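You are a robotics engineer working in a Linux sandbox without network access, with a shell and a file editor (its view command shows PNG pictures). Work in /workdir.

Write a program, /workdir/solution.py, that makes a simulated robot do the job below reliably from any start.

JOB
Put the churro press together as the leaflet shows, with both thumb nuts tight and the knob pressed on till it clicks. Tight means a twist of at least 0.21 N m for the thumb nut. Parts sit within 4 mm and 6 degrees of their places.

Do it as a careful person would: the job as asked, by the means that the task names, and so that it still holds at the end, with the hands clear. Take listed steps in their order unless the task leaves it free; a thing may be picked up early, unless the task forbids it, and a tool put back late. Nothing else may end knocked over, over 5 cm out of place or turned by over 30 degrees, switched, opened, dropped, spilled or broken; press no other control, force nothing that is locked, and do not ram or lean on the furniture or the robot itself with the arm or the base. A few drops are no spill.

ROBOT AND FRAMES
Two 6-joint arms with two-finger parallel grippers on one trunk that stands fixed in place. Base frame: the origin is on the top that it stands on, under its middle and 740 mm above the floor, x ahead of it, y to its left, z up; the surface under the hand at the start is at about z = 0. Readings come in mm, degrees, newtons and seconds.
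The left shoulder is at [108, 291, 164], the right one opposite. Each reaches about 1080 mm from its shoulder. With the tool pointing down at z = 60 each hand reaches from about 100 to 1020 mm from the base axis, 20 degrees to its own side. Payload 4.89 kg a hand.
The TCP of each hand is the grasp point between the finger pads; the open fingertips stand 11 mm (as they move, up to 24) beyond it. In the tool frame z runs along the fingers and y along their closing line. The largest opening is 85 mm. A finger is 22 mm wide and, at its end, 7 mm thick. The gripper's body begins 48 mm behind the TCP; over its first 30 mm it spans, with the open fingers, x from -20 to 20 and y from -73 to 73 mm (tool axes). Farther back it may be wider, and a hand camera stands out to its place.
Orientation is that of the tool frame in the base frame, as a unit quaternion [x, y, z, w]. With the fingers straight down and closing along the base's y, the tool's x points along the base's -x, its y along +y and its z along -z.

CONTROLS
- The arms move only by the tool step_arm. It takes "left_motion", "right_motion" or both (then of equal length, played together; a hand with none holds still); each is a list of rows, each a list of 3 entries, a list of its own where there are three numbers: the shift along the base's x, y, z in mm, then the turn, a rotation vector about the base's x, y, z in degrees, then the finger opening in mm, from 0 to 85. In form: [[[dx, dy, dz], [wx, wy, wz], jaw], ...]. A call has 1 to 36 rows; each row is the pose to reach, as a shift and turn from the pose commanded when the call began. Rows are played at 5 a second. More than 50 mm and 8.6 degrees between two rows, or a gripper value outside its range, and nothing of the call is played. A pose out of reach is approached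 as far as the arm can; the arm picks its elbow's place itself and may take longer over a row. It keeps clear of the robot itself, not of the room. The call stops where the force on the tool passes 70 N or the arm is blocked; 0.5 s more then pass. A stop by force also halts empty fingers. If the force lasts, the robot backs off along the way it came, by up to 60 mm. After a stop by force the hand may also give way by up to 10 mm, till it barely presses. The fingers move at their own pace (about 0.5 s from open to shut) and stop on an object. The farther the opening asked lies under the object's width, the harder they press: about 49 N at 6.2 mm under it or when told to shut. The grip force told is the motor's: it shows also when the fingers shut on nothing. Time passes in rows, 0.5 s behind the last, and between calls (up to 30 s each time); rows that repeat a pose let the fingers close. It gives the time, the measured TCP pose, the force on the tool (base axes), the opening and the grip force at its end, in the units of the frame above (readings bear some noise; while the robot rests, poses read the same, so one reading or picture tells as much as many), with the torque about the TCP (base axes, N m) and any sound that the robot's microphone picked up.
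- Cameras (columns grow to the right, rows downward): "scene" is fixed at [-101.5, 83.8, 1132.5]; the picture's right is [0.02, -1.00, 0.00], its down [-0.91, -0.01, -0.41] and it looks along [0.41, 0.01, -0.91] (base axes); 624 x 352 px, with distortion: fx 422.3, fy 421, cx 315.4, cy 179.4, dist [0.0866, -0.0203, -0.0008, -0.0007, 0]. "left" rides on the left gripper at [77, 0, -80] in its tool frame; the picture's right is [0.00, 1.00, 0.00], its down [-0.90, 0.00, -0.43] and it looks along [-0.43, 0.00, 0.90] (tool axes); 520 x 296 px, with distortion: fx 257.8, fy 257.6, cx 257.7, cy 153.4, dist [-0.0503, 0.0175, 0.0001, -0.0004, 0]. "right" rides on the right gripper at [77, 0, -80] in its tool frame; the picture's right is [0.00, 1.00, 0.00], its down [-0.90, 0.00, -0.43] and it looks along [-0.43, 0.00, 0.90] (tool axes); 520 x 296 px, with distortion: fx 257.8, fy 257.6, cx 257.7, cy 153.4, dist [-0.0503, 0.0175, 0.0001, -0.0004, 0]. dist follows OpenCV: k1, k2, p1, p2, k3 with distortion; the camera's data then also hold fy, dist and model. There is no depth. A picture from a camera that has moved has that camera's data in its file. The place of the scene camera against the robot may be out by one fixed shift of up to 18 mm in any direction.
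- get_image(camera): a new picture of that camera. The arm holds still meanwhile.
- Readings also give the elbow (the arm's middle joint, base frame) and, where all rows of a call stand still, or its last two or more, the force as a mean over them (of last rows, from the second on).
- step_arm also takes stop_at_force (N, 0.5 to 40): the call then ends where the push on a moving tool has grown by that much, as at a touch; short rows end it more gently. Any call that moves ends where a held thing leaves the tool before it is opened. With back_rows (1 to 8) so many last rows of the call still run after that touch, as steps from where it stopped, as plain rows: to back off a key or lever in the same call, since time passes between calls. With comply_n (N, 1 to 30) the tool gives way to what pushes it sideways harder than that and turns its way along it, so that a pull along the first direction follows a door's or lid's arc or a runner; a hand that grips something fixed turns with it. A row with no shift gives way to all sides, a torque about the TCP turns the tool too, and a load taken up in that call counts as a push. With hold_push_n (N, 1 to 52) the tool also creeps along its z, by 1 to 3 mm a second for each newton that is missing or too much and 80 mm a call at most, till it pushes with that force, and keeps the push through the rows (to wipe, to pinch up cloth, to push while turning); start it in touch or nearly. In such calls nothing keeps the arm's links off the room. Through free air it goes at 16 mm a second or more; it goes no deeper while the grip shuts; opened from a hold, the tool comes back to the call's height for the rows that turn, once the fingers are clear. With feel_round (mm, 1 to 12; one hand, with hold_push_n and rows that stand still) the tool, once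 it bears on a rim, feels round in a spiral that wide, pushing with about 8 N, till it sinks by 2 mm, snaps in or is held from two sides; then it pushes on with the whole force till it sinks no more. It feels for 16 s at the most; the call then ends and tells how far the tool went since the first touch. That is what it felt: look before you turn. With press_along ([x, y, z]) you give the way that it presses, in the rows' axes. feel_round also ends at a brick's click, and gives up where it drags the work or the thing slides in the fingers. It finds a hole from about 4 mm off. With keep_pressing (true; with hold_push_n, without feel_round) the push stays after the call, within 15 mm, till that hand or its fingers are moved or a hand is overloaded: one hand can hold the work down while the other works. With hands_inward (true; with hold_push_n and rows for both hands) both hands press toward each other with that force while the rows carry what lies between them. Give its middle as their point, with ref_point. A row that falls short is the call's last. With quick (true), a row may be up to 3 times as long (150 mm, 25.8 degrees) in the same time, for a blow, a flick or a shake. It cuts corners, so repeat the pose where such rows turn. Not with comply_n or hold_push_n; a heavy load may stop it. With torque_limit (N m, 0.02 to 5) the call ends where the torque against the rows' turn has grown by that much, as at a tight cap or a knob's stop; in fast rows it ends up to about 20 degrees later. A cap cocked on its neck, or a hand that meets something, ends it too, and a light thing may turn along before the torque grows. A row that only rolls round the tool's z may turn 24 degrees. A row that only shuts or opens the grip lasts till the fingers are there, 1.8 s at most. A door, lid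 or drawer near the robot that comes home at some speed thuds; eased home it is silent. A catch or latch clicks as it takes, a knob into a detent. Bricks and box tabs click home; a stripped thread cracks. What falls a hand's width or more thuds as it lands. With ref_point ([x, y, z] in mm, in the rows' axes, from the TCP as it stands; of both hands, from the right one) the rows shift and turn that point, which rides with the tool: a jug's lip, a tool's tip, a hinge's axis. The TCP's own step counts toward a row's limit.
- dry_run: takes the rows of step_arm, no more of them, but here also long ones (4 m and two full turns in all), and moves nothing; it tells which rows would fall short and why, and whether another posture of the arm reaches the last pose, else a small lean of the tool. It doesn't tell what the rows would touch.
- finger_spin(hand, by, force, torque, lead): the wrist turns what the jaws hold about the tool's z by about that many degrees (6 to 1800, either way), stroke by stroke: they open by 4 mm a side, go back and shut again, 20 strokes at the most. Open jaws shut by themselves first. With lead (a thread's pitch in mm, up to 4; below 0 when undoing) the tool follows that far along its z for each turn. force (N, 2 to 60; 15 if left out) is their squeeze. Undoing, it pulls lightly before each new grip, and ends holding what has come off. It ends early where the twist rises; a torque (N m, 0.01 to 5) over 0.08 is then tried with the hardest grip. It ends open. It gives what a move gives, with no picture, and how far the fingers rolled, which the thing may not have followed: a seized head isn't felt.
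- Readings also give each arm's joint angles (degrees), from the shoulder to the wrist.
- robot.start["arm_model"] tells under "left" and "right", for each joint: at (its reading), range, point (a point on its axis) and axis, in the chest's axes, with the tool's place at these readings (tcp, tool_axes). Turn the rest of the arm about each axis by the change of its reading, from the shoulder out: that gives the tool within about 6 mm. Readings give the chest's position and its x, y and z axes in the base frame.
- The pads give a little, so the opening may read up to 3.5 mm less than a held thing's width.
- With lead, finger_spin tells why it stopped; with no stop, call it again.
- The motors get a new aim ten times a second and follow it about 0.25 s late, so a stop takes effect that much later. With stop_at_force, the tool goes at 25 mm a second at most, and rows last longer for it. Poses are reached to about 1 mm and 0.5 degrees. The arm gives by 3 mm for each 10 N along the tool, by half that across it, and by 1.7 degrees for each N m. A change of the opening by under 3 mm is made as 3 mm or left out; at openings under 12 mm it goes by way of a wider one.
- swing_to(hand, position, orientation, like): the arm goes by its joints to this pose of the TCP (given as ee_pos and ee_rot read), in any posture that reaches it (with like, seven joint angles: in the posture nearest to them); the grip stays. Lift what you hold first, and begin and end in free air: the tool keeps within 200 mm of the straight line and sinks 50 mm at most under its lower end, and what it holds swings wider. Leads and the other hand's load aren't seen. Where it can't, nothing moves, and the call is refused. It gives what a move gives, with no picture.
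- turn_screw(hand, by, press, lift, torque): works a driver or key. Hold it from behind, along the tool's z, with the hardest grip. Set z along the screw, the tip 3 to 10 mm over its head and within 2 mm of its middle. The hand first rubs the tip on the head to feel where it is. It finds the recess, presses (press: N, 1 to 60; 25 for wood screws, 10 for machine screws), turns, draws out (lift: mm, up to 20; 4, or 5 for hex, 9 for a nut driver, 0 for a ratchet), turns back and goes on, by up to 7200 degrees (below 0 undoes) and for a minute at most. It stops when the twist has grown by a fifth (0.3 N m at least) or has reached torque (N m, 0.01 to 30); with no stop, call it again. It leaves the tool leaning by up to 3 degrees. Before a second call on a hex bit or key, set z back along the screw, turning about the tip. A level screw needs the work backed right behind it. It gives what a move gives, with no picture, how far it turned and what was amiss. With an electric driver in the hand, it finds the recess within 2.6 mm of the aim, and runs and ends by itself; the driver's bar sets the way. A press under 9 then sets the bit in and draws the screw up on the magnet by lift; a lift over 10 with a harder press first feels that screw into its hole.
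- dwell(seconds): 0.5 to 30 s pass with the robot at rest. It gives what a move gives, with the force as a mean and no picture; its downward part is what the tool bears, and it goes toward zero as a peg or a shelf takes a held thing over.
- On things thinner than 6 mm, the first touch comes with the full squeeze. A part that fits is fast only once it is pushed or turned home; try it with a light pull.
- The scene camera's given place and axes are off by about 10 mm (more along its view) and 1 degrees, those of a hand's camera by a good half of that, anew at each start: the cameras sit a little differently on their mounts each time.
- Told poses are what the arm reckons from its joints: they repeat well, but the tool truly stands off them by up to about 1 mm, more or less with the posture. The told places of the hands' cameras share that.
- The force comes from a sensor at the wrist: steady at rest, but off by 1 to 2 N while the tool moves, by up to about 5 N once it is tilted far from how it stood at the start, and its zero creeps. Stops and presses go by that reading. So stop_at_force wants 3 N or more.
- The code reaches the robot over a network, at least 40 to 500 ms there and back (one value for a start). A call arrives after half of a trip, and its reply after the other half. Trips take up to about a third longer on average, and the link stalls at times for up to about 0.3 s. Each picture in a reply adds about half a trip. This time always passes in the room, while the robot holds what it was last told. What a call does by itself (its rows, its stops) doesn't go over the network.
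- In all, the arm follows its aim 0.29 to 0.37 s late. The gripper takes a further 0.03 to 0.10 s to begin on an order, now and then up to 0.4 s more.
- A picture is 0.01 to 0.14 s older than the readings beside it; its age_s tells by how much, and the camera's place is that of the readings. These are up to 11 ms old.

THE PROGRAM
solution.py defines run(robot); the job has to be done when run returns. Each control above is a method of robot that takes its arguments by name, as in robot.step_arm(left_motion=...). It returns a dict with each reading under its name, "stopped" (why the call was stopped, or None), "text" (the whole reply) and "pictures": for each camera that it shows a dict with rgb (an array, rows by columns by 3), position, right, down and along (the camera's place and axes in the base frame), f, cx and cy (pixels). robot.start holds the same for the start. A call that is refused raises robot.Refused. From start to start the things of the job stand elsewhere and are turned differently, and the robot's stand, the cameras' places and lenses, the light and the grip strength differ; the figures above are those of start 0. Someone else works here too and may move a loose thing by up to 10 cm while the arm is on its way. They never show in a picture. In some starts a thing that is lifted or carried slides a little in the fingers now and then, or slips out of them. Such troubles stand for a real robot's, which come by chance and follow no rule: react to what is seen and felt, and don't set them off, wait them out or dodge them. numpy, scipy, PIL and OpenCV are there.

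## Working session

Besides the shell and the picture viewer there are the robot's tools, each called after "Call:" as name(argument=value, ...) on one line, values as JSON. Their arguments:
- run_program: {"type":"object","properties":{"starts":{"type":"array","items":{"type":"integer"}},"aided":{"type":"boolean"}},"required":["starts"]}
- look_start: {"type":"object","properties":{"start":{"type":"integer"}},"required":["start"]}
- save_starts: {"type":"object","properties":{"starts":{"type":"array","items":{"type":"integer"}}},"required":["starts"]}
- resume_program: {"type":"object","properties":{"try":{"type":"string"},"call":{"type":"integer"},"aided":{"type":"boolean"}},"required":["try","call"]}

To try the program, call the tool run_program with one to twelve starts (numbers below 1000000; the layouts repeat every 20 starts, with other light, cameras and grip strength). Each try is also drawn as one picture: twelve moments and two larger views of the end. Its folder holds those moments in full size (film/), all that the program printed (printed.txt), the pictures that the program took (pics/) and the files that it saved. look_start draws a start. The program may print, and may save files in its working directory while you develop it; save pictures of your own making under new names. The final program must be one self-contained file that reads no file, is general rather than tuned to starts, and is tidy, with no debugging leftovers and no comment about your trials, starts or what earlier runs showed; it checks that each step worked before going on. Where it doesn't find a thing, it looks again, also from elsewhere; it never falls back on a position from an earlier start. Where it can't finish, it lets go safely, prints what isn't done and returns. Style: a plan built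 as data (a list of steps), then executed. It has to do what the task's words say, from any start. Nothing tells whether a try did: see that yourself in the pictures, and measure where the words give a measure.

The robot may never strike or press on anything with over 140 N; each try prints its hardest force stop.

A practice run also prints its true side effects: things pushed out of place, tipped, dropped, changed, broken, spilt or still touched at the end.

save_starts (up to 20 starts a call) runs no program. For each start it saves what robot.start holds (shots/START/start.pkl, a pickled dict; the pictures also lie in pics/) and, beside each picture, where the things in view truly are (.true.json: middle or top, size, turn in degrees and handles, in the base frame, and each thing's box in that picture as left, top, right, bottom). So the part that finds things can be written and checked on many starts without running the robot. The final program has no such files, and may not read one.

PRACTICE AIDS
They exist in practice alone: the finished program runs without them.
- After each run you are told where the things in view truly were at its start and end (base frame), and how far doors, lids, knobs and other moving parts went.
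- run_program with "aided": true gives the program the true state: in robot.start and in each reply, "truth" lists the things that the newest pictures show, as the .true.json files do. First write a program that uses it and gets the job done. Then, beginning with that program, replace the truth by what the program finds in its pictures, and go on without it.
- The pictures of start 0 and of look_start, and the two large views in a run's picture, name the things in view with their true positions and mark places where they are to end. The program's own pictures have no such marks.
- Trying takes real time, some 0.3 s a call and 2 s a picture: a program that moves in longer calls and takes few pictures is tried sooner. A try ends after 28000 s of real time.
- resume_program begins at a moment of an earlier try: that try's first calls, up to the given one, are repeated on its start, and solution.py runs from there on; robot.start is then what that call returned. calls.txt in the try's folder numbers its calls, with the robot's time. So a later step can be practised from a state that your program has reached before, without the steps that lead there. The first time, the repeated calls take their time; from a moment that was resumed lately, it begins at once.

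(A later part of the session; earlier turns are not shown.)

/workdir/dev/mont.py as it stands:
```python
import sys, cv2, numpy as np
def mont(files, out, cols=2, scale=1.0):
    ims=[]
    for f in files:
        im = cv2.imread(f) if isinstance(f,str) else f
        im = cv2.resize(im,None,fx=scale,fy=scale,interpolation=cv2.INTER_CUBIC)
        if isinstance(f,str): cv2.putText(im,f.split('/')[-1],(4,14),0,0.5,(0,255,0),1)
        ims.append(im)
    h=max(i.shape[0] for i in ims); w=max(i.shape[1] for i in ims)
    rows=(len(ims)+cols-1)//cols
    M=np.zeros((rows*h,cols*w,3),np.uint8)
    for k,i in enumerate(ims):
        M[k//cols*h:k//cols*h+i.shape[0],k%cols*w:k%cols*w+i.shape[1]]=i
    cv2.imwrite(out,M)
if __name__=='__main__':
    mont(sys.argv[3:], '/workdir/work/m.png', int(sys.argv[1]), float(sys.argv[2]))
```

```bash
cd /workdir/dev; cat src/30_arms.py src/40_cell.py
```

```text
# ---------------------------------------------------------------- arms

FLIP = pose(turn=(0, 180, 0))       # from a hand's frame (z up, camera behind its x) to its tool frame
UPPER_ARM, FOREARM, WRIST_OFFSET, WRIST_LINK, TOOL_LENGTH = 425, 392, 134, 100, 242
MAST = Shape(tubes=[(0, 0, 50, 0, 0, 140), (-55, 0, 35, 0, 0, 1200)])


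def hand_pose(spot):
    """A spot is (x, y, z, yaw, pitch, roll) of the TCP; with no pitch and roll the fingers point down."""
    return upright(*spot[:4]) @ pose(turn=(0, -spot[4], 0)) @ pose(turn=(spot[5], 0, 0))


def spot_of(frame, near_yaw):
    yaw, dip, roll = bearing(frame[:, 0]), np.arcsin(frame[2, 0]), np.arctan2(frame[2, 1], frame[2, 2])
    return np.r_[frame[:3, 3], near_yaw + wrapped(yaw - near_yaw), np.degrees([dip, roll])]


def raised(spot, by):
    return spot + (0, 0, by, 0, 0, 0)


def at_height(spot, z):
    return raised(spot, z - spot[2])


@cache
def gripper_balls(jaw):
    """Balls (x, y, z, radius) in the hand's frame that cover the gripper and its camera."""
    tip, half = -fingertip(jaw), jaw / 2
    balls = [(0, 0, 122, 39), (-83, 0, 92, 21), (-55, 0, 108, 11), (42, 0, 94, 17), (42, 0, 112, 17)]
    for side in (-1, 1):
        balls += [(x, side * (half + 3.5), tip + z, 4.5) for x in (-7, 0, 7) for z in (4, 12, 22, 32)]
        balls += [(x, side * (half + 9), tip + z, 6) for x in (-4, 4) for z in (18, 30)]
        balls += [(x, side * y, z, 11) for x in (-6, 6) for y, z in
                  ((half + 6, tip + 48), (half + 18, tip + 48), (half / 2 + 36, tip + 70), (55, tip + 93))]
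        balls += [(0, side * y, z, 20) for y, z in ((12, 68), (22, 84))]
    return np.array(balls, float)


def laden_balls(kind, grip):
    """The same with a thing in the jaws; grip is the thing's pose in the hand's frame."""
    points = np.vstack([kind.outline(np.array(eye), 12)[0] for eye in ((500, 0, 900), (-500, 0, -900))])
    return np.vstack([gripper_balls(kind.width), np.c_[moved(grip, points), np.zeros(len(points))]])


def placed(spot, balls):
    return np.c_[moved(hand_pose(spot), balls[:, :3]), balls[:, 3]]


def chain(start, end, radius):
    count = int(norm(end - start) / (0.8 * radius)) + 2
    return np.c_[np.linspace(start, end, count), np.full(count, radius)]


def gap_between(balls, others):
    return (cdist(balls[:, :3], others[:, :3]) - balls[:, 3:] - others[:, 3]).min()


def gap_to(balls, solids):
    """The least gap between the balls and the (shape, pose) pairs."""
    return min(((shape.gaps(moved(inv(frame), balls[:, :3])) - balls[:, 3]).min() for shape, frame in solids), default=100)


def through(spots, stride=40.0):
    """The spots, a stride apart at most, on straight lines from the first of the given ones through the rest."""
    path = []
    for start, end in zip(spots, spots[1:]):
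        count = int(np.ceil(max(1, norm((end - start)[:3]) / stride, abs(end - start)[3:].sum() / 8)))
        path += list(np.linspace(start, end, count + 1)[1:])
    return path


class Arm:
    """One arm: where its links stand at a spot, and the calls that move it."""

    def __init__(self, robot, hand):
        self.robot, self.hand, self.reading = robot, hand, robot.start
        self.side = 1 if hand == "left" else -1
        self.base = np.add(robot.start["chest position"], robot.start["arm_model"][hand]["point"][0])
        self.jaw = min(85.0, self.width())
        self.spot = self.spot_for(self.measured())
        self.settled = False                # whether a picture's data have confirmed the spot
        self.stand = None                   # the stand's pose as this arm reckons it, once it has looked closely
        self.load = self.grip = None        # the thing in the jaws, and its pose in the hand's frame

    def read(self, name):
        return np.array(self.reading[f"{self.hand}_{name}"], float)

    def width(self):
        return float(self.read("grip_width"))

    def measured(self):
        return pose(self.read("ee_pos"), Rotation.from_quat(self.read("ee_rot")).as_rotvec(degrees=True)) @ FLIP

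    def balls(self):
        return laden_balls(self.load.kind, self.grip) if self.load else gripper_balls(self.jaw)

    def heading(self, frame):
        """The direction of the arm's plane with the hand at this pose."""
        reach = (moved(frame, (0, 0, TOOL_LENGTH)) - self.base)[:2]
        return bearing(reach) + self.side * np.degrees(np.arcsin(min(1.0, WRIST_OFFSET / norm(reach))))

    def spot_for(self, frame):
        return spot_of(frame, self.heading(frame))

    def polar(self, spot):
        """A spot as (heading, the wrist's reach, z, yaw from the heading, pitch, roll)."""
        frame = hand_pose(spot)
        heading = self.heading(frame)
        reach = (moved(frame, (0, 0, TOOL_LENGTH)) - self.base) @ upright(0, 0, 0, heading)[:3, 0]
        return np.r_[heading, reach, spot[2], spot[3] - heading, spot[4:]]

    def cartesian(self, polar):
        heading, reach, z, yaw = polar[:4]
        spot = np.r_[moved(upright(*self.base, heading), (reach, -self.side * WRIST_OFFSET, 0))[:2], z, heading + yaw, polar[4:]]
        spot[:2] -= TOOL_LENGTH * hand_pose(spot)[:2, 2]
        return spot

    def sweep(self, polars):
        """The spots on a way through these polar places, which swings round the arm's base."""
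        path = [self.cartesian(polars[0])]
        for start, end in zip(polars, polars[1:]):
            turn, reach, rise, yaw, pitch, roll = end - start
            length = norm((np.radians(turn) * (max(start[1], end[1]) + 60), reach, rise)) + 4.3 * abs(pitch)
            count = int(np.ceil(max(1, length / 38, (abs(turn + yaw) + abs(pitch) + abs(roll)) / 7.9)))
            path += [self.cartesian(polar) for polar in np.linspace(start, end, count + 1)[1:]]
        return path

    def shoulder(self, heading):
        return chain(self.base, moved(upright(*self.base, heading), (0, -150 * self.side, 0)), 62)

    def links(self, spot):
        """Per link from the foot to the gripper, balls that cover it; None where the arm can't take the spot."""
        frame = hand_pose(spot)
        wrist, heading = moved(frame, (0, 0, TOOL_LENGTH)), self.heading(frame)
        ahead, up = upright(0, 0, 0, heading)[:3, 0], np.array([0, 0, 1.0])
        inward = self.side * np.array([ahead[1], -ahead[0], 0])
        knuckle = wrist - WRIST_LINK * self.side * unit(np.cross(frame[:3, 2], inward))
        reach = knuckle - WRIST_OFFSET * inward - self.base
        span = norm(reach)
        if abs(spot[3] - heading) > 168 or reach @ ahead < 40 or not 135 < span < UPPER_ARM + FOREARM - 12:
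            return None
        rise = np.arctan2(reach[2], reach @ ahead) + np.arccos(
            (UPPER_ARM ** 2 + span ** 2 - FOREARM ** 2) / (2 * UPPER_ARM * span))
        elbow = self.base + UPPER_ARM * (np.cos(rise) * ahead + np.sin(rise) * up)
        return [chain(self.base * (1, 1, 0), self.base, 66), self.shoulder(heading),
                chain(self.base + 138 * inward, elbow + 138 * inward, 50),
                chain(elbow + 150 * inward, elbow + 10 * inward, 62), chain(elbow, self.base + reach, 44),
                chain(self.base + reach, knuckle, 46), chain(knuckle, wrist, 46),
                chain(wrist, moved(frame, (0, 0, 150)), 44)]

    def body(self, spot, hand_balls):
        return np.vstack([*(self.links(spot) or ()), placed(spot, hand_balls)])

    def play(self, path, jaw=None, retreating=False, **stop_at):
        """Runs through the spots, a row each; tells whether the stop that was asked for came."""
        self.jaw = self.jaw if jaw is None else float(jaw)
        for first in range(0, len(path), 36):
            start, back = self.spot, hand_pose(self.spot)[:3, :3].T
            rows = [[(spot[:3] - start[:3]).tolist(),
                     Rotation.from_matrix(hand_pose(spot)[:3, :3] @ back).as_rotvec(degrees=True).tolist(), self.jaw]
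                    for spot in path[first:first + 36]]
            self.reading = self.robot.step_arm(**{f"{self.hand}_motion": rows}, **stop_at)
            self.spot = path[first + len(rows) - 1].copy()
            stop, short = self.reading["stopped"] or "", "out of reach" in self.reading["text"]
            if "row's line" in stop and np.allclose(at_height(self.spot, start[2]), start):
                self.spot[2] = self.measured()[2, 3]
            elif stop or short:
                self.spot, self.settled = self.spot_for(self.measured()), False
            if self.load and abs(self.width() - self.load.kind.width) > 4:
                raise Setback(f"the {self.load.kind.name} slipped out of the fingers")
            if "blocked" in stop and not retreating:
                passed = [start, *path[first:first + 36]]
                reached = norm(np.subtract(passed, self.spot), axis=1).argmin()
                self.play(through([self.spot, *passed[max(0, reached - 3):max(1, reached)][::-1]]), retreating=True)
            if short or stop and "asked" not in stop:
                raise Setback(f"the {self.hand} arm " + (stop or "fell short"))
            if stop:
                return True
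        return False

    def feel_to(self, spot, force=6.0, stride=5.0):
        """Goes slowly to the spot; tells whether it touched something first."""
        return self.play(through([self.spot, spot], stride), stop_at_force=force)

    def set_jaw(self, jaw):
        self.play([self.spot] * 2, jaw)


# ---------------------------------------------------------------- the work cell: what stands where, and ways round it

CORNER = Shape(boxes=[((-2000, 435, 0), (2000, 2000, 2000)), ((745, -2000, 0), (2000, 2000, 2000))])
SIDES = Shape(boxes=[CORNER.boxes[1], ((-2000, -2000, 0), (-745, 2000, 2000))])
LOOK_HEIGHT = 235       # of the TCP: the fingers stay over all loose parts
CEILING = 480


@dataclass(eq=False)
class Thing:
    kind: Shape
    frame: np.ndarray = None        # None while it is held or missing
    last_seen: np.ndarray = None    # where to look first when it is missing
    fixed: bool = False             # part of the press or of the room


class Cell:
    """Keeps track of the things and the arms, and moves the arms clear of them and of each other."""

    def __init__(self, robot):
        self.robot = robot
        self.arms = [Arm(robot, hand) for hand in MOUNTS]
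        self.mount_errors = {hand: np.zeros(6) for hand in MOUNTS}
        self.stand, self.leaflet = Thing(STAND, fixed=True), Thing(LEAFLET)
        self.parts = [Thing(kind) for kind in (NOZZLE, BARREL, PLUNGER, YOKE, NUT, NUT, KNOB)]
        self.things = [self.stand, self.leaflet, Thing(RING), *self.parts]

    def other(self, arm):
        return self.arms[arm is self.arms[0]]

    def solids(self, ignoring=()):
        return [(thing.kind, thing.frame) for thing in self.things if thing.frame is not None and thing not in ignoring]

    def room(self):
        """The mast, and the walls as far as they are known: one is behind the leaflet and one to its right."""
        if self.stand.frame is None:
            return [(MAST, np.eye(4))]
        if self.leaflet.frame is None:
            return [(MAST, np.eye(4)), (SIDES, self.stand.frame)]
        behind = moved(inv(self.stand.frame), self.leaflet.frame[:3, 3])[1] > 0
        return [(MAST, np.eye(4)), (CORNER, self.stand.frame @ upright(0, 0, 0, 0 if behind else 180))]

    def clearance(self, arm, spot, hand_balls, ignoring=()):
        """The gap between the arm and the things; -inf where it can't be or meets the table, the room or itself."""
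        links, hand = arm.links(spot), placed(spot, hand_balls)
        if links is None or (hand[:, 2] - hand[:, 3]).min() < 0:
            return -np.inf
        balls = np.vstack([np.vstack(links[1:]) + (0, 0, 0, 8), hand])
        firm = min(gap_between(hand, np.vstack(links[:5])) - 25,
                   gap_between(np.vstack(links[5:]), np.vstack(links[:3])) - 33, gap_to(balls, self.room()) + 4)
        return min(firm + 2, gap_to(balls, self.solids(ignoring))) if firm > 0 else -np.inf

    def route(self, arm, start, goal, hand_balls, ignoring=(), avoid=None):
        """The lowest clear way from over the start to over the goal, or None; avoid is the other arm's body."""
        def lifted(spot, height):
            while height > spot[2] and arm.links(at_height(spot, height)) is None:
                height -= 15
            return at_height(spot, max(height, spot[2]))

        def gap(spot):
            if avoid is not None and gap_between(arm.body(spot, hand_balls), avoid) < least_apart:
                return -np.inf
            return self.clearance(arm, spot, hand_balls, ignoring)

        shoulder = np.vstack([arm.shoulder(heading) for heading in np.linspace(arm.polar(start)[0], arm.polar(goal)[0], 25)])
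        enough, best, found = min(20, gap_to(shoulder, self.solids(ignoring)) - 9), 2, None
        if enough < best:
            return None
        least_apart = 0 if avoid is None else min(30, gap_between(arm.body(start, hand_balls), avoid) - 3)
        for height in np.arange(min(start[2], goal[2]), max(CEILING, start[2], goal[2]) + 1, 25):
            first, last = (arm.polar(lifted(spot, height)) for spot in (start, goal))
            for reach in (None, 300, 480):
                middle = [np.r_[(first[0] + last[0]) / 2, reach, height, (first + last)[3:] / 2]] if reach else []
                path, least = arm.sweep([first, *middle, last]), np.inf
                if all((least := min(least, gap(spot))) > best for spot in path[::-1]):
                    best, found = least + 2, through([start, *path])
                    if least >= enough:
                        return found
        return found

    def kept_low(self, arm, path):
        """The same way, rising only shortly before it must: a part that slips out falls no farther than need be."""
        level = [spot for spot, before in zip(path, [arm.spot, *path]) if abs(spot - before)[[0, 1, 3, 4]].max() > 0.01]
        lowered = [arm.spot]
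        for index, spot in enumerate(level):
            z = lowered[-1][2]
            while z < spot[2] and any(self.clearance(arm, at_height(ahead, z), arm.balls()) < 18
                                      for ahead in level[index:index + 2]):
                z = min(z + 20, spot[2])
            lowered += [at_height(lowered[-1], z)] * int(z > lowered[-1][2]) + [at_height(spot, z)]
        return lowered

    def parking(self, arm, spots, hand_balls, ignoring=()):
        """The way, empty if need be, by which the other arm gets clear of these spots; None if there is none."""
        other = self.other(arm)
        swept = np.vstack([arm.body(spot, hand_balls) for spot in spots])
        here, now = other.polar(other.spot), gap_between(other.body(other.spot, other.balls()), swept)
        if now > 45:
            return []
        places = []
        for turn, reach, z in grid(spread(105, 15), (180, 300, 430, 580), (360, 500)):
            spot = other.cartesian(np.r_[here[0] + turn, reach, z, np.clip(here[3], -150, 150), 0, 0])
            if self.clearance(other, spot, other.balls(), ignoring) > 12:
                apart = gap_between(other.body(spot, other.balls()), swept)
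                if apart > max(22, now + 5):
                    places.append((abs(turn) / 5 - min(apart, 100), spot))
        for _, spot in sorted(places, key=lambda place: place[0])[:20]:
            path = self.route(other, other.spot, spot, other.balls(), ignoring, arm.body(arm.spot, arm.balls()))
            if path:
                return path + through([path[-1], spot])
        return [] if now > 22 else None

    def travel(self, arm, goal, onward=()):
        """Moves the arm to the goal, with the other one out of the way, also of the spots that come next."""
        path = self.route(arm, arm.spot, goal, arm.balls())
        if path and arm.load:
            path = self.kept_low(arm, path)
            path = through([*path, at_height(goal, max(goal[2], path[-1][2]))], 30)
        parking = path and self.parking(arm, [*path, *through([path[-1], goal]), *onward], arm.balls())
        if parking is None:
            raise Setback(f"the {arm.hand} arm has no clear way")
        self.other(arm).play(parking)
        arm.play(path)
        if path[-1][2] > goal[2] + 0.1 and arm.feel_to(goal):
            raise Setback(f"the {arm.hand} hand touched something on its way down")

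    def back_off(self, arm):
        """Raises the hand slowly till it is clear of everything."""
        spot = raised(arm.spot, 35)
        while (spot[2] < 420 and self.clearance(arm, spot, arm.balls()) < 12
               and arm.links(raised(spot, 10)) is not None):
            spot = raised(spot, 10)
        if arm.feel_to(spot, force=12):
            raise Setback(f"the {arm.hand} hand caught on something as it rose")

    # ------------------------------------------------------------ looking

    def look(self, arm):
        """Takes a picture; its camera data tell the hand's pose more finely than the readings do."""
        picture = self.robot.get_image(camera=arm.hand)["pictures"][arm.hand]
        other = self.other(arm)
        balls = np.vstack([*(arm.links(arm.spot) or ()), other.body(other.spot, other.balls())])
        view = View(picture, arm.hand, arm.width(), self.mount_errors, Shape(tubes=MAST.tubes, balls=balls))
        arm.spot = arm.spot + (spot_of(view.tool @ FLIP, arm.spot[3]) - arm.spot) * (0.4 if arm.settled else 1)
        arm.settled = True
        return view

    def look_from(self, arm, spots):
        """Pictures from those of the spots that the arm can get to."""
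        views = []
        for spot in spots:
            with suppress(Setback):
                self.travel(arm, spot)
                views.append(self.look(arm))
        return views

    @staticmethod
    def aimed(arm, point, distance, yaw, pitch):
        """The spot from which the camera looks at the point; the yaw counts from the arm's heading."""
        frame = hand_pose((0, 0, 0, arm.heading(pose(point)) + yaw, pitch, 0))
        frame[:3, 3] = point - moved(frame @ FLIP @ MOUNTS[arm.hand], (0, 0, distance))
        return arm.spot_for(frame)

    def drawn_back(self, arm, heading, reach, yaw):
        """A polar place high over the table, as near to this reach as leaves the elbow clear of the walls."""
        for reach in range(reach, 520, 20):
            elbow = arm.links(arm.cartesian(np.r_[heading, reach, 440, 0, 0, 0]))[3]
            if gap_to(elbow, self.room()) > 15 and (self.stand.frame is not None or abs(elbow[:, 1]).max() < 530):
                break
        return np.r_[heading, reach, 440, yaw, 0, 0]

    def lookouts(self, near):
        """Batches of pictures: of the given place first, then all round from more and more places."""
        for arm in sorted(self.arms, key=lambda arm: norm(arm.spot[:2] - near[:2])) if near is not None else ():
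            yield self.look_from(arm, [self.aimed(arm, near * (1, 1, 0), 420, yaw, 0) for yaw in (-70, 0, 70)])
        headings = [arm.polar(arm.spot)[0] for arm in self.arms]
        for reach, heading in ((260, None), (460, None), (400, -30), (400, 25), (300, -60)):
            views = []
            for arm, present in zip(self.arms, headings):
                place = present if heading is None else arm.side * heading, reach
                yaws = spread(150, 75) * (1 if arm.polar(arm.spot)[3] < 0 else -1)
                views += self.look_from(arm, [arm.cartesian(self.drawn_back(arm, *place, yaw)) for yaw in yaws])
            yield views

    def search(self, wanted, near=None):
        """Looks till the wanted things are found or no place to look from is left."""
        views = []
        for batch in self.lookouts(near):
            views += batch
            if batch and self.stand.frame is None:
                self.find_stand(views)
            if batch and self.stand.frame is not None:
                self.find_things(views)
            if all(thing.frame is not None for thing in wanted):
                return

    def find_stand(self, views):
        """Finds the stand, and by it and the fingers how the cameras sit on their mounts."""
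        by_hand = {view.hand: [other for other in views if other.hand == view.hand] for view in views}
        for own in by_hand.values():
            calibrate_roughly(own[:5])
        for frame in Overlay(views, [], 2.0).peaks(STAND, np.arange(0, 180, 5), 4):
            fits = {hand: calibrate(own, frame) for hand, own in by_hand.items()}
            fits = {hand: fit for hand, fit in fits.items() if fit[1].merit > 0.48 and fit[1].count > 250}
            if fits:
                self.mount_errors.update({hand: error for hand, (error, _) in fits.items()})
                self.stand.frame = max((match for _, match in fits.values()), key=lambda match: match.count).frame
                return

    def find_things(self, views):
        """Finds what is missing; the clearest matches claim their places first."""
        if self.leaflet.frame is None:
            self.leaflet.frame = find_leaflet(views, Overlay(views, self.solids(), 1.2), self.stand.frame)
        held = [arm.load for arm in self.arms]
        missing = [thing for thing in self.things[2:] if thing.frame is None and thing not in held]
        solids = self.solids()
        overlay = Overlay(views, solids, 1.2)
        sightings = [(recognise(views, kind, frame, solids, 2.9), kind) for kind in {thing.kind: 0 for thing in missing}
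                     for frame in overlay.peaks(kind, [0] if kind.round else np.arange(0, 180, 4), 6)]
        for match, kind in sorted(sightings, key=lambda sighting: -sighting[0].merit):
            thing = next((thing for thing in missing if thing.kind is kind and thing.frame is None), None)
            taken = any(shape.gaps(moved(inv(frame), [kind.middle(match.frame)]) * (1, 1, 0) + (0, 0, 2))[0] < 8
                        for shape, frame in self.solids())
            if thing and not taken and match.merit > 0.4 and match.count > 15:
                thing.frame = match.frame

    def survey(self):
        """The first look round. The arms draw back without swinging, as their shoulders might meet a tall part."""
        for arm in self.arms:
            start = arm.polar(raised(arm.spot, 50))
            arm.play(through([arm.spot, *arm.sweep([start, self.drawn_back(arm, start[0], 260, start[3])])]), 85)
        self.search(self.parts)
        if self.stand.frame is None:
            raise GiveUp("the press's stand was not found")

    def calibrate_closely(self, arm):
        """Looks at the stand from all round, for the accuracy that setting parts into it takes."""
        point, views = moved(self.stand.frame, (0, 0, 90)), []
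        distance = 265 if self.parts[2].frame is None or not self.parts[2].fixed else 310
        for looks in (((-100, 0), (-20, -20), (30, 10), (110, -10), (0, 0)), ((60, 0), (-60, 10), (150, 0), (-140, 0))):
            views += self.look_from(arm, [self.aimed(arm, point, distance, *look) for look in looks])
            if len(views) > 3:
                error, match = calibrate(views, self.stand.frame, self.solids([self.stand]))
                if match.merit > 0.45:
                    self.mount_errors[arm.hand], arm.stand = error, match.frame
                    return
        raise Setback(f"the {arm.hand} camera gave no clear picture of the stand")
```

```bash
cd /workdir/dev; cat src/50_job.py
```

```text
# ---------------------------------------------------------------- the job

LIFT = 45       # a part is carried at least so high, which is over all the low ones


@dataclass
class Step:
    """One part to be set onto the press. Heights are those of the part's foot."""
    words: str
    kind: Kind
    along: float            # its place on the line of the posts
    hover: float            # for the last look
    catches: tuple          # where it may catch on its way down; on the last it is meant to bear
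    seat: float             # where it ends
    turns: tuple            # the yaws from the line of the posts at which the hand fits in
    fasten: callable = None
    swing: float = 0        # how far the hand turns either way to fasten it

    def frame(self, stand, z, turn=0.0):
        return stand @ upright(self.along, 0, z, turn)


@dataclass
class Errand:
    """How to take a thing and where to bring it."""
    arm: Arm
    turn: float             # of the hand round the thing
    slant: float
    goal: np.ndarray        # the thing's pose at the end
    parking: list           # the other arm's way out

    def grasp(self, thing):
        return self.arm.spot_for(thing.frame @ upright(0, 0, 0, self.turn) @ thing.kind.hold(self.slant))


def wide_jaw(kind):
    return min(85, kind.width + 24)


def firm_jaw(kind):
    return max(0, kind.width - 9) if kind.width > 20 else 0


class Job(Cell):
    """Picks parts up, sets them onto the press and fastens them."""

    def __init__(self, robot):
        super().__init__(robot)
        self.failed = []        # (thing, arm, yaw) of grasps that came to nothing

    # ------------------------------------------------------------ planning

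    def column_gap(self, arm, spot, hand_balls, ignoring):
        """The least clearance on the way straight down to the spot."""
        gaps = [self.clearance(arm, spot, hand_balls, ignoring)]
        for rise in (20, 45, 75, 110, 150):
            if gaps[-1] > 0 and arm.links(raised(spot, rise)) is not None:
                gaps.append(self.clearance(arm, raised(spot, rise), hand_balls, ignoring))
        return min(gaps)

    def seats(self, step, arm, slant, ignoring):
        """The ways for the arm to set the part onto the press, as (the part's pose, the hand's spots)."""
        ignoring, found = [*ignoring, *(thing for thing in self.things if thing.fixed)], []
        for turn in step.turns:
            goal = step.frame(self.stand.frame, step.catches[-1], turn)
            spot = arm.spot_for(goal @ step.kind.hold(slant))
            spots = [spot + (0, 0, 0, swing, 0, 0) for swing in spread(step.swing, 25)]
            gap = min(self.column_gap(arm, spot, gripper_balls(step.kind.width + 12), ignoring) for spot in spots)
            if gap > 4:
                found.append((abs(arm.polar(spot)[3]) / 20 - min(gap, 30), goal, [raised(spot, step.hover - goal[2, 3]), *spots]))
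        return [way[1:] for way in sorted(found, key=lambda way: way[0])]

    def free_places(self, thing, arm, slant, ignoring):
        """The ways for the arm to stand the thing on a free place of the table, in the same form."""
        here = (arm.spot if arm.load else thing.frame[:3, 3])[:2]
        points = moved(self.stand.frame, grid(spread(320, 40), spread(200, 40), [8]))
        solids = [*self.solids([thing]), *self.room()]
        free = np.min([shape.gaps(moved(inv(frame), points)) for shape, frame in solids], axis=0) - thing.kind.radius
        from_arms = cdist(points[:, :2], [each.base[:2] for each in self.arms])
        good = ((free > 40) & (from_arms.min(1) > 290) & (from_arms.max(1) < 780) & (points[:, 0] > 120)
                & (norm(points - self.stand.frame[:3, 3], axis=1) > 165))
        cost = norm(points[:, :2] - here, axis=1) - 4 * np.minimum(free, 80)
        for point in points[good][np.argsort(cost[good])]:
            for yaw in (0, 60, -60, 120, -120):
                goal = upright(*point[:2], 0, arm.heading(pose(point)) + yaw)
                spot = arm.spot_for(goal @ thing.kind.hold(slant))
                if self.column_gap(arm, spot, gripper_balls(wide_jaw(thing.kind)), [thing, *ignoring]) > 15:
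                    yield goal, [raised(spot, 30), spot]
                    break

    def look_spot(self, arm, grasp, kind):
        spot = at_height(grasp, max(LOOK_HEIGHT, kind.height + 70))
        while arm.links(spot) is None:
            spot = raised(spot, -5)
        return spot

    def plan(self, thing, slants, destinations, ignoring=()):
        """The best errand that takes the thing to one of the destinations, or None."""
        kind, options = thing.kind, []
        opened = gripper_balls(wide_jaw(kind))
        for arm, slant, turn in product(self.arms, slants, range(0, 360, 15 if kind.round else 180)):
            errand = Errand(arm, turn, slant, None, None)
            grasp = errand.grasp(thing)
            if abs(grasp[5]) < 5 and abs(grasp[4]) < 52:
                gap = self.column_gap(arm, grasp, opened, [thing, *ignoring])
                _, reach, _, yaw, _, roll = arm.polar(grasp)
                repeats = sum((thing, arm) == tried[:2] and 1 + (abs(wrapped(grasp[3] - tried[2])) < 40) for tried in self.failed)
                cost = (abs(slant) + abs(roll) + abs(yaw) / 30 + abs(reach - 420) / 40 + 6 * (arm.stand is None)
                        + 6 * repeats - min(gap, 25))
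                if gap > 1.5:
                    options.append((cost, errand, grasp))
        tries = dict.fromkeys(product(self.arms, slants), 0)
        for _, errand, grasp in sorted(options, key=lambda option: option[0]):
            arm, grip = errand.arm, inv(kind.hold(errand.slant))
            tries[arm, errand.slant] += 1
            if tries[arm, errand.slant] > 8:
                continue
            approach = self.route(arm, arm.spot, self.look_spot(arm, grasp, kind), opened, ignoring)
            for errand.goal, spots in islice(destinations(arm, errand.slant, [thing, *ignoring]), 4) if approach else ():
                carry = self.route(arm, raised(grasp, LIFT), spots[0], laden_balls(kind, grip), [thing, *ignoring])
                if carry:
                    errand.parking = self.parking(arm, approach + through([approach[-1], grasp, *carry, *spots]), opened, ignoring)
                    if errand.parking is not None:
                        return errand
        return None

    def plan_aside(self, thing):
        return self.plan(thing, (0, 25, -25, 45, -45, 60, -60), partial(self.free_places, thing))

    # ------------------------------------------------------------ taking and putting down

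    def lose(self, thing, near):
        thing.frame, thing.last_seen, thing.fixed = None, np.array(near[:3]), False

    def sight(self, arm, thing, doubt):
        """Looks whether the thing is still at its place, and refines that."""
        view, solids = self.look(arm), self.solids([thing])
        match = recognise([view], thing.kind, thing.frame, solids, doubt)
        if match.merit < 0.38:
            self.lose(thing, thing.frame[:3, 3])
            raise Setback(f"the {thing.kind.name} is not where it was")
        thing.frame = match.frame
        return view, match

    def pick(self, thing, errand):
        arm, kind = errand.arm, thing.kind
        self.other(arm).play(errand.parking)
        arm.set_jaw(wide_jaw(kind))
        grasp = errand.grasp(thing)
        self.failed.append((thing, arm, grasp[3]))
        self.travel(arm, self.look_spot(arm, grasp, kind), [grasp])
        self.sight(arm, thing, 9)
        for rise in (kind.height - kind.grip + 10, 0):
            spot = raised(errand.grasp(thing), rise)
            arm.play(through([arm.spot, at_height(spot, arm.spot[2])]))
            if arm.feel_to(spot):
                self.lose(thing, spot)
                raise Setback(f"the hand touched something on its way down to the {kind.name}")
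            self.sight(arm, thing, 4.5)
        arm.play(through([arm.spot, errand.grasp(thing)]))
        arm.set_jaw(firm_jaw(kind))
        self.lose(thing, arm.spot)
        if abs(arm.width() - kind.width) > 3:
            raise Setback(f"the fingers missed the {kind.name}")
        arm.load, arm.grip = thing, inv(kind.hold(errand.slant))
        if arm.feel_to(raised(arm.spot, LIFT), force=15):
            raise Setback(f"the {kind.name} is stuck")
        self.check_grip(arm)
        self.failed.pop()

    def check_grip(self, arm):
        """Measures how the part sits in the fingers."""
        view, kind = self.look(arm), arm.load.kind
        hand = view.tool @ FLIP
        about = hand @ pose((0, 0, 10 - fingertip(kind.width)))
        match, tipped = (refine([view], kind, hand @ arm.grip, doubt, self.solids(), about) for doubt in
                         ((6, 0.5, 12, 0, 0, 0), (6, 0.5, 12, 0.7, 12, 0 if kind.round else 0.7)))
        if tipped.merit > match.merit + (0.04 if kind.height < 50 else 0):
            match = tipped
        if match.merit < 0.3:
            raise Setback(f"the {kind.name} sits badly in the fingers")
        arm.grip = inv(hand) @ match.frame
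        return view

    def let_go(self, arm, frame, fixed=False):
        thing, arm.load = arm.load, None
        thing.frame, thing.fixed = frame, fixed
        arm.set_jaw(thing.kind.width + 12)
        self.back_off(arm)

    def put_down(self, arm, goal):
        """Stands the held thing on the table."""
        self.travel(arm, raised(arm.spot_for(goal @ inv(arm.grip)), 30))
        with suppress(Setback):
            self.check_grip(arm)
        spot = arm.spot_for(goal @ inv(arm.grip))
        if not arm.play(through([arm.spot, raised(spot, 8)], 5) + through([raised(spot, 8), raised(spot, -8)], 1.5), stop_at_force=5):
            raise Setback("the table was not felt")
        self.let_go(arm, goal)

    def put_aside(self, thing, errand):
        self.pick(thing, errand)
        self.put_down(errand.arm, errand.goal)

    def fetch(self, step):
        """Gets the step's part into a hand that can set it onto the press; returns the errand."""
        for _ in range(4):
            loose = [thing for thing in self.parts if thing.kind is step.kind and not thing.fixed]
            if all(thing.frame is None for thing in loose):
                self.search(loose[:1], loose[0].last_seen)
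            found = [thing for thing in loose if thing.frame is not None]
            if not found:
                raise GiveUp(f"the {step.kind.name} is nowhere to be seen")
            thing, seats = found[0], partial(self.seats, step)
            errand = self.plan(thing, (0,), seats)
            if errand and errand.arm.stand is None:
                self.calibrate_closely(errand.arm)
            elif errand:
                self.pick(thing, errand)
                return errand
            else:
                in_the_way = [other for other in self.parts if other.kind.height > 50 and other is not thing
                              and other.frame is not None and not other.fixed and self.plan(thing, (0,), seats, [other])]
                for other in [*in_the_way, thing]:
                    errand = self.plan_aside(other)
                    if errand:
                        self.put_aside(other, errand)
                        break
                else:
                    raise Setback(f"neither hand can get at the {step.kind.name}")
        raise Setback(f"the {step.kind.name} is still out of reach")

    # ------------------------------------------------------------ setting parts onto the press

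    def align(self, arm, step, turn):
        """Measures the part and the stand in one picture; returns the stand's pose."""
        view = self.check_grip(arm)
        blockers = [*self.solids([self.stand]), (step.kind, view.tool @ FLIP @ arm.grip)]
        seen = refine([view], STAND, arm.stand, (1, 1, 0.3, 0, 0, 0.5), blockers).frame
        stand = upright(*(seen + arm.stand)[:3, 3] / 2, bearing((seen + arm.stand)[:, 0]))
        if lean_of(arm.grip) > 7:
            raise Setback(f"the {step.kind.name} has tipped in the fingers")
        return stand

    def insert(self, arm, step, turn):
        """Lowers the held part by feel till it bears where it should; returns the stand's pose as it was met."""
        self.travel(arm, arm.spot_for(step.frame(arm.stand, step.hover, turn) @ inv(arm.grip)))
        for nudge in ((0, 0), (0, 0), (0.8, 0), (-0.8, 0), (0, 0.8), (0, -0.8)):
            stand = self.align(arm, step, turn) @ upright(*nudge)
            hover = arm.spot_for(step.frame(stand, step.hover, turn) @ inv(arm.grip))
            arm.play(through([arm.spot, hover]))
            heights = [step.hover]
            while heights[-1] > step.catches[-1] - 4:
                heights.append(heights[-1] - (1 if abs(np.subtract(step.catches, heights[-1] - 2)).min() < 7 else 5))
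            touched = arm.play([raised(hover, z - step.hover) for z in heights[1:]], stop_at_force=5)
            if touched and abs((arm.measured() @ arm.grip)[2, 3] - step.catches[-1]) < 3:
                return stand
            if arm.feel_to(hover, force=15):
                break
        raise Setback(f"the {step.kind.name} does not go in")

    def screw_down(self, arm, step, stand, turn):
        """Runs the nut down its stud stroke by stroke, then tightens it by the twist that the wrist feels."""
        def spot(z, swing):
            return arm.spot_for(step.frame(stand, z, turn + swing) @ inv(arm.grip))

        def regrip(z, jaw):
            arm.set_jaw(NUT.width + 9)
            arm.grip = inv(NUT.hold())
            start = spot(z, step.swing)
            arm.play([arm.spot + (start - arm.spot) * (0, 0, 0, k / 5, 0, 0) for k in range(1, 6)] + [start])
            zero = arm.read("wrist_torque")[2]
            arm.set_jaw(jaw)
            return zero

        nut, z = arm.load, (arm.measured() @ arm.grip)[2, 3] - 1
        arm.play([spot(z, swing) for swing in np.linspace(0, step.swing, 8)])
        arm.load = None
        for stroke in range(30):
            if abs(arm.width() - NUT.width) > 3:
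                raise Setback("the thumb nut fell off its stud")
            if arm.play([spot(z, swing) for swing in np.linspace(step.swing, -step.swing, 15)], torque_limit=0.1) and stroke > 12:
                break
            z = max(step.seat, z - 0.35)
            regrip(z, NUT.width - 4.5)
        arm.load = None
        for _ in range(3):
            zero, firm = regrip(step.seat, firm_jaw(NUT)), 0
            for swing in np.arange(step.swing, -step.swing, -3):
                arm.play([spot(step.seat, swing - 3)])
                firm += arm.read("wrist_torque")[2] - zero > 0.3
                if firm == 2:
                    arm.load = nut
                    return
        raise Setback("the thumb nut does not get tight")

    def press_on(self, arm, step, stand, turn):
        """Pushes the knob down, harder and harder, till it clicks."""
        start, clicked = arm.spot, False
        for depth in np.arange(4, 44, 2):
            arm.play([raised(start, -depth)])
            clicked = "heard" in arm.reading
            if clicked or arm.read("contact_force")[2] > 55:
                break
        arm.play([raised(start, -depth - 2)])
        arm.play(through([arm.spot, at_height(start, arm.measured()[2, 3])]))
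        if not clicked:
            raise Setback("the knob did not click")

    def attempt(self, step):
        errand = self.fetch(step)
        arm, thing = errand.arm, errand.arm.load
        turn = bearing(errand.goal[:, 0]) - bearing(self.stand.frame[:, 0])
        stand = self.insert(arm, step, turn)
        if step.fasten:
            step.fasten(self, arm, step, stand, turn)
        self.let_go(arm, step.frame(self.stand.frame, step.seat), fixed=True)
        match = refine([self.look(arm)], step.kind, step.frame(arm.stand, step.seat), (1.4, 1.4, 1.4, 0, 0, 0), self.solids([thing]))
        if match.merit < 0.3:
            self.lose(thing, thing.frame[:3, 3])
            raise Setback(f"the {step.kind.name} is not to be seen in its place")

    def free_hands(self):
        """After a setback: puts down what is held, and raises the hands."""
        for arm in self.arms:
            if arm.load and abs(arm.width() - arm.load.kind.width) > 4:
                self.lose(arm.load, arm.spot)
                arm.load = None
            if arm.load:
                self.back_off(arm)
                slant = arm.spot_for(inv(arm.grip))[4]
                for goal, _ in islice(self.free_places(arm.load, arm, slant, ()), 1):
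                    self.put_down(arm, goal)
            elif arm.spot[2] < LOOK_HEIGHT or self.clearance(arm, arm.spot, arm.balls()) < 12:
                arm.set_jaw(min(85, arm.width() + 12))
                self.back_off(arm)

    def carry_out(self, step):
        for _ in range(10):
            try:
                self.free_hands()
                return self.attempt(step)
            except (Setback, self.robot.Refused) as trouble:
                print(f"{step.words}: {trouble}")
        raise GiveUp("too many attempts failed")

    def withdraw(self):
        for arm in self.arms:
            with suppress(Setback, self.robot.Refused):
                self.free_hands()
                here = arm.polar(arm.spot)
                self.travel(arm, arm.cartesian(self.drawn_back(arm, here[0], 260, here[3])))


BETWEEN_POSTS, ALONG_POSTS, ANY_WAY = (35, 145, 215, 325), (0, 180), tuple(range(0, 360, 45))
PLAN = [
    Step("nozzle into the cup, cone down", NOZZLE, 0, 80, (69.7,), 56, BETWEEN_POSTS),
    Step("barrel onto the nozzle", BARREL, 0, 94, (86, 79), 79, BETWEEN_POSTS),
    Step("plunger into the barrel", PLUNGER, 0, 187, (179, 79), 79, ANY_WAY),
    Step("yoke over the rod and the studs", YOKE, 0, 252, (244, 200, 179), 179, ALONG_POSTS),
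    Step("first thumb nut tight", NUT, POSTS[0], 210, (199,), 191, ALONG_POSTS, Job.screw_down, 50),
    Step("second thumb nut tight", NUT, POSTS[1], 210, (199,), 191, ALONG_POSTS, Job.screw_down, 50),
    Step("knob pressed onto the rod", KNOB, 0, 254, (244, 232), 230, ANY_WAY, Job.press_on),
]


def run(robot):
    job, to_do = Job(robot), list(PLAN)
    try:
        job.survey()
        while to_do:
            job.carry_out(to_do[0])
            print("Done:", to_do.pop(0).words)
    except (GiveUp, Setback, robot.Refused) as trouble:
        print(f"Stopping: {trouble}. Not done: " + "; ".join(step.words for step in to_do))
    job.withdraw()
```

```bash
cd /workdir/dev; cat build.py; echo ------; cat spy.txt; echo ------; cat load.py; echo ------; cat drops.py; echo ------; cat drop.txt; echo -----; cat data.py; ls /workdir /workdir/runs
```

```text
import sys,glob
s=''.join(open(f).read() for f in sorted(glob.glob('/workdir/dev/src/[0-9]*.py')))
if sys.argv[1]=='dev': s+=open('/workdir/dev/spy.txt').read()
compile(s,'solution.py','exec'); open('/workdir/solution.py','w').write(s); print(s.count('\n'),'lines')
------


# ================================================================ development wrapper
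import sys, pickle, time, traceback
np.set_printoptions(precision=1, suppress=True, linewidth=220)


class Spy:
    def __init__(s, r):
        s.r = r; s.start = r.start; s.Refused = r.Refused; s.shots = []; s.last = r.start; s.truth = r.start.get('truth'); s.n = 0

    def __getattr__(s, name):
        def call(**kw):
            out = getattr(s.r, name)(**kw); s.n += 1
            if name == 'get_image':
                c = kw['camera']; s.truth = out.get('truth')
                s.shots.append(dict(out['pictures'][c], cam=c, call=s.n, truth=s.truth, reading={k: v for k, v in s.last.items() if k not in ('pictures', 'truth', 'text', 'arm_model')}))
                print(f"  #{s.n} pic {len(s.shots) - 1} {c}")
            elif name != 'dry_run':
                s.last = out; h = kw.get('hand') or ('left' if 'left_motion' in kw else 'right')
                ex = {k: v for k, v in out.items() if k not in ('stopped', 'text', 't', 'truth', 'pictures') and not k.startswith(('left_', 'right_', 'chest', 'left joints', 'right joints', 'stopped in', 'head pan'))}
                print(f"  #{s.n} {out['t']} {h[0]} n{len(kw.get(h + '_motion', ()))}", {k: v for k, v in kw.items() if 'motion' not in k} or '', out[h + '_ee_pos'], 'F', out[h + '_contact_force'], 'T', out[h + '_wrist_torque'], 'w', out[h + '_grip_width'], out[h + '_grip_force'], (out['stopped'] or '')[:70], ex or '')
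            return out
        return call


NAMES = {'nozzle': 'star nozzle', 'barrel': 'press barrel', 'yoke': 'yoke bar', 'knob': 'plunger knob'}


def _true(job, kind, frame):
    T = [t for t in job.robot.truth or () if t['name'] == NAMES.get(kind.name, kind.name)]
    if not T or frame is None: return T and [(t['centre'], t['tilt']) for t in T]
    m = kind.middle(frame); t = min(T, key=lambda t: norm(t['centre'] - m))
    return f"err {m - t['centre']} tilt {t['tilt']} yaw {t['yaw']}"


def _f(frame):
    return None if frame is None else f"{frame[:3, 3]} y{bearing(frame[:, 0]):.1f} l{lean_of(frame):.1f}"


def _trace(owner, name, before=None, after=None):
    inner = owner[name] if isinstance(owner, dict) else getattr(owner, name)

    def outer(*a, **k):
        if before: print(name.upper(), before(*a, **k))
        t = time.process_time(); out = inner(*a, **k); t = time.process_time() - t
        if after: print(name.upper(), after(out, *a, **k), f'[{t:.0f}s]' if t > 3 else '')
        return out
    if isinstance(owner, dict): owner[name] = outer
    else: setattr(owner, name, outer)


_trace(globals(), 'refine', after=lambda m, views, shape, *a, **k: f"{getattr(shape, 'name', 'stand')} {_f(m.frame)} merit {m.merit:.2f} n{m.count}" if len(views) == 1 else '.')
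_trace(globals(), 'calibrate', after=lambda o, views, *a, **k: f"{views[0].hand} {len(views)} {o[0]} {_f(o[1].frame)} merit {o[1].merit:.2f} n{o[1].count}")
_trace(Cell, 'find_things', after=lambda o, job, views: f"{len(views)} views\n" + '\n'.join(f"    {getattr(t.kind, 'name', '-')} {_f(t.frame)}" for t in job.things))
_trace(Job, 'sight', after=lambda o, job, arm, thing, *a, **k: f"{thing.kind.name} {_true(job, thing.kind, thing.frame)}")
_trace(Job, 'check_grip', after=lambda o, job, arm, *a, **k: f"{_f(arm.grip)} nominal {inv(arm.load.kind.hold())[2, 3]:.1f} {_true(job, arm.load.kind, arm.measured() @ arm.grip)}")
_trace(Job, 'plan', after=lambda e, job, thing, *a, **k: f"{thing.kind.name} " + ('none' if e is None else f"{e.arm.hand} turn {e.turn} slant {e.slant} goal {_f(e.goal)} park {len(e.parking)}"))
_trace(Job, 'insert', before=lambda job, arm, step, turn: f"{step.words} {turn:.0f}", after=lambda o, job, arm, *a: f"bears at {_f(arm.measured() @ arm.grip)} stand {_f(o)}")
_run = run


def run(robot):
    real = sys.stdout; sys.stdout = open('log.txt', 'w', buffering=1); spy = Spy(robot)
    try: _run(spy)
    except Exception: traceback.print_exc(file=sys.stdout); print('CRASH', file=real)
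    finally:
        sys.stdout.close(); sys.stdout = real; pickle.dump(spy.shots, open('shots.pkl', 'wb'))
        print(''.join(l for l in open('log.txt') if l[0].islower() or l.startswith('Stop')), 'done', sum(l.startswith('Done') for l in open('log.txt')))
------
import glob, pickle, sys, time, numpy as np
np.set_printoptions(precision=2,suppress=True,linewidth=200)
exec(compile(''.join(open(f).read() for f in sorted(glob.glob('/workdir/dev/src/[0-9]*.py'))),'/workdir/dev/all.py','exec'))
open('/workdir/dev/all.py','w').write(''.join(open(f).read() for f in sorted(glob.glob('/workdir/dev/src/[0-9]*.py'))))
from mont import mont
def overlay(view, items, zoom=3, pad=12, full=False):
    pts=[]
    for shape,frame,*bl in items:
        p,t=view.outline(shape,frame,*bl); pts.append(view.pixels(moved(inv(view.camera())@frame,p)))
    uv=np.vstack(pts) if pts else np.zeros((0,2))
    if full or not len(uv): lo=np.zeros(2,int); hi=view.size
    else: lo=np.maximum(uv.min(0)-pad,0).astype(int); hi=(uv.max(0)+pad).astype(int)
    im=cv2.resize((view.image[lo[1]:hi[1],lo[0]:hi[0],::-1]*255).astype(np.uint8),None,fx=zoom,fy=zoom,interpolation=cv2.INTER_CUBIC)
    for u in (uv-lo+.5)*zoom-.5: cv2.circle(im,tuple(np.round(u).astype(int)),1 if zoom>1.5 else 0,(0,255,0),-1)
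    return im
------
from data import *
KINDS={k.name:k for k in (NOZZLE,BARREL,PLUNGER,YOKE,NUT,KNOB,RING)}; KINDS.update(stand=STAND,leaflet=LEAFLET)
def all_drops(pat='025_start*'):
    for d in sorted(glob.glob('/workdir/runs/'+pat)):
        S=pickle.load(open(d+'/shots.pkl','rb'))
        for s in S:
            for D in s.get('drops',()):
                D=dict(D); D['run']=d[-11:]; D['kind']=KINDS[D['name']]; D['solids']=[(KINDS[k],f) for k,f in D['solids']]
                for key in ('far','near'):
                    D[key]=[View(x,x['cam'],x['reading'][x['cam']+'_grip_width'],D['errors'],robot_shape(x['reading'])) for x in S[slice(*D[key])]]
                T=[t for t in S[D and S.index(s) if False else next(i for i,x in enumerate(S) if x is s)]['truth'] or () if t['name']==D['truth']['name']]
                if T: D['truth']=min(T,key=lambda t:norm(np.subtract(t['centre'],D['truth']['centre'])))
                yield D
def crop(v,c,r,size=150):
    loc=moved(inv(v.camera()),[c])[0]; p=v.pixels(loc); h=r*v.focal[0]/loc[2]
    M=np.array([[2*h/size,0,p[0]-h],[0,2*h/size,p[1]-h]])
    return cv2.warpAffine((v.image[...,::-1]*255).astype(np.uint8),M,(size,size),flags=cv2.INTER_CUBIC|cv2.WARP_INVERSE_MAP)
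if __name__=='__main__':
    ims=[]
    for D in all_drops():
        t=D['truth']
        if t['tilt']>3 and D['near'] or D['name'] in('thumb nut',) and len(ims)%9==0:
            for v in (D['near']*3)[:3]:
                im=crop(v,t['centre'],max(D['kind'].radius,D['kind'].height/2)*1.4); cv2.putText(im,f"{D['run'][-2:]} {t['tilt']}",(2,12),0,.45,(255,255,255),1); ims.append(im)
    mont(ims,'/workdir/work/m.png',9); print(len(ims))
------


def _run(robot):
    job = Job(robot); job.survey(); rng = np.random.default_rng(int(abs(robot.start['left_ee_pos'][0] * 10)))
    robot.tags = {}
    for i in (2, 1, *rng.permutation([0, 3, 4, 5, 6])):
        thing = job.parts[i]; kind = thing.kind
        try:
            job.free_hands()
            tumble = rng.random() < (0.75 if kind.height < 40 else 0.2) and kind is not YOKE
            slant = rng.choice([45, -45]) if tumble else 0
            errand = job.plan(thing, (slant, -slant), partial(job.free_places, thing))
            if errand is None: print('no plan', kind.name); continue
            arm = errand.arm; job.pick(thing, errand)
            spot = arm.spot_for(errand.goal @ inv(arm.grip)); spot[2] = rng.uniform(120, 260)
            if tumble: spot[4] = -np.sign(spot[4]) * rng.uniform(30, 70)
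            if kind is YOKE: spot[5] = rng.uniform(-50, 50)
            job.travel(arm, spot); arm.load = None
            step = np.r_[rng.uniform(-15, 15, 2), 0, 0, 0, 0]
            arm.play([spot + k * step for k in (1, 2, 3)], 85)
        except Setback as e:
            print('setback', kind.name, e)
            if thing.frame is not None: continue
        try:
            arm.load = None; here = arm.spot[:3].copy(); arm.set_jaw(85); job.back_off(arm); first = len(robot.shots)
            next(job.lookouts(here))
            others = [t.frame[:2, 3] for t in job.parts if t.kind is kind and t.frame is not None]
            T = [t for s in robot.shots[first:] for t in s['truth'] if t['name'] == NAMES.get(kind.name, kind.name) and all(norm(o - t['centre'][:2]) > 12 for o in others)]
            if not T: print('unseen', kind.name); continue
            c = np.array(T[-1]['centre']); thing.frame = upright(*c[:2]); mid = len(robot.shots)
            a = min(job.arms, key=lambda a: abs(norm(a.base[:2] - c[:2]) - 420)); a.set_jaw(85)
            job.look_from(a, [job.aimed(a, c, 290, yaw, 0) for yaw in (-100, 0, 100)])
            robot.shots[-1].setdefault('drops', []).append(dict(name=kind.name, far=(first, mid), near=(mid, len(robot.shots)), truth=T[-1], solids=[(getattr(k, 'name', 'stand' if k is STAND else 'leaflet'), f) for k, f in job.solids([thing])], errors=dict(job.mount_errors)))
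            print('drop', kind.name, 'tumble' if tumble else '', 'from', here, '->', c, T[-1]['tilt'])
        except Setback as e: print('setback2', kind.name, e)
-----
from load import *
class Rb: start=pickle.load(open('/workdir/shots/0/start.pkl','rb'))
A={h:Arm(Rb,h) for h in ('left','right')}
def robot_shape(reading):
    B=[]
    for h,a in A.items():
        a.reading=reading; s=a.spot_for(a.measured()); p=a.polar(s); p[3]=np.clip(p[3],-160,160); B+=list(a.links(a.cartesian(p)) or ())
    return Shape(balls=np.vstack(B),tubes=MAST.tubes)
def survey(n,reach=(260,)):
    d=glob.glob(f'/workdir/runs/*_start{100+n}')[0]; S=pickle.load(open(d+'/shots.pkl','rb'))
    E={h:np.zeros(6) for h in A}; T={}
    for s in S:
        for t in s['truth']: T[t['name'],round(t['centre'][0]/20),round(t['centre'][1]/20)]=t
    V=[View(s,s['cam'],s['reading'][s['cam']+'_grip_width'],E,robot_shape(s['reading'])) for s in S if s['cam']!='scene' and s['tag'][0] in reach]
    T=list(T.values())
    return V,E,T
def calibrated(n,reach=(260,)):
    V,E,T=survey(n,reach); e,st=pickle.load(open(f'/workdir/work/cal{n}.pkl','rb')); E.update(e)
    if not any(t['name']=='wooden ring' for t in T): T.append(dict(name='wooden ring',centre=[st[0,3]-80,st[1,3]+170,10],yaw=0,tilt=0))
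    return V,E,T,st
SH={'star nozzle':NOZZLE,'press barrel':BARREL,'plunger':PLUNGER,'yoke bar':YOKE,'thumb nut':NUT,'plunger knob':KNOB,'wooden ring':RING}
/workdir:
dev
pics
runs
shots
solution.py
start0
work

/workdir/runs:
002_start16
003_start0
004_start0
005_start0
006_start0
007_start0
008_start0
009_start0
010_start0
011_start0
012_start0
013_start0
014_start0
015_start0
016_start0
017_start0
018_start0
019_start100
019_start101
019_start102
019_start103
019_start104
019_start105
019_start106
019_start107
019_start108
019_start109
020_start110
020_start111
020_start112
020_start113
020_start114
020_start115
020_start116
020_start117
020_start118
020_start119
021_start16
022_start0
023_start1
023_start10
023_start2
023_start3
023_start4
023_start5
023_start6
023_start7
023_start8
023_start9
024_start3
025_start10
025_start12
025_start14
025_start15
025_start18
025_start19
025_start2
025_start4
025_start8
025_start9
```

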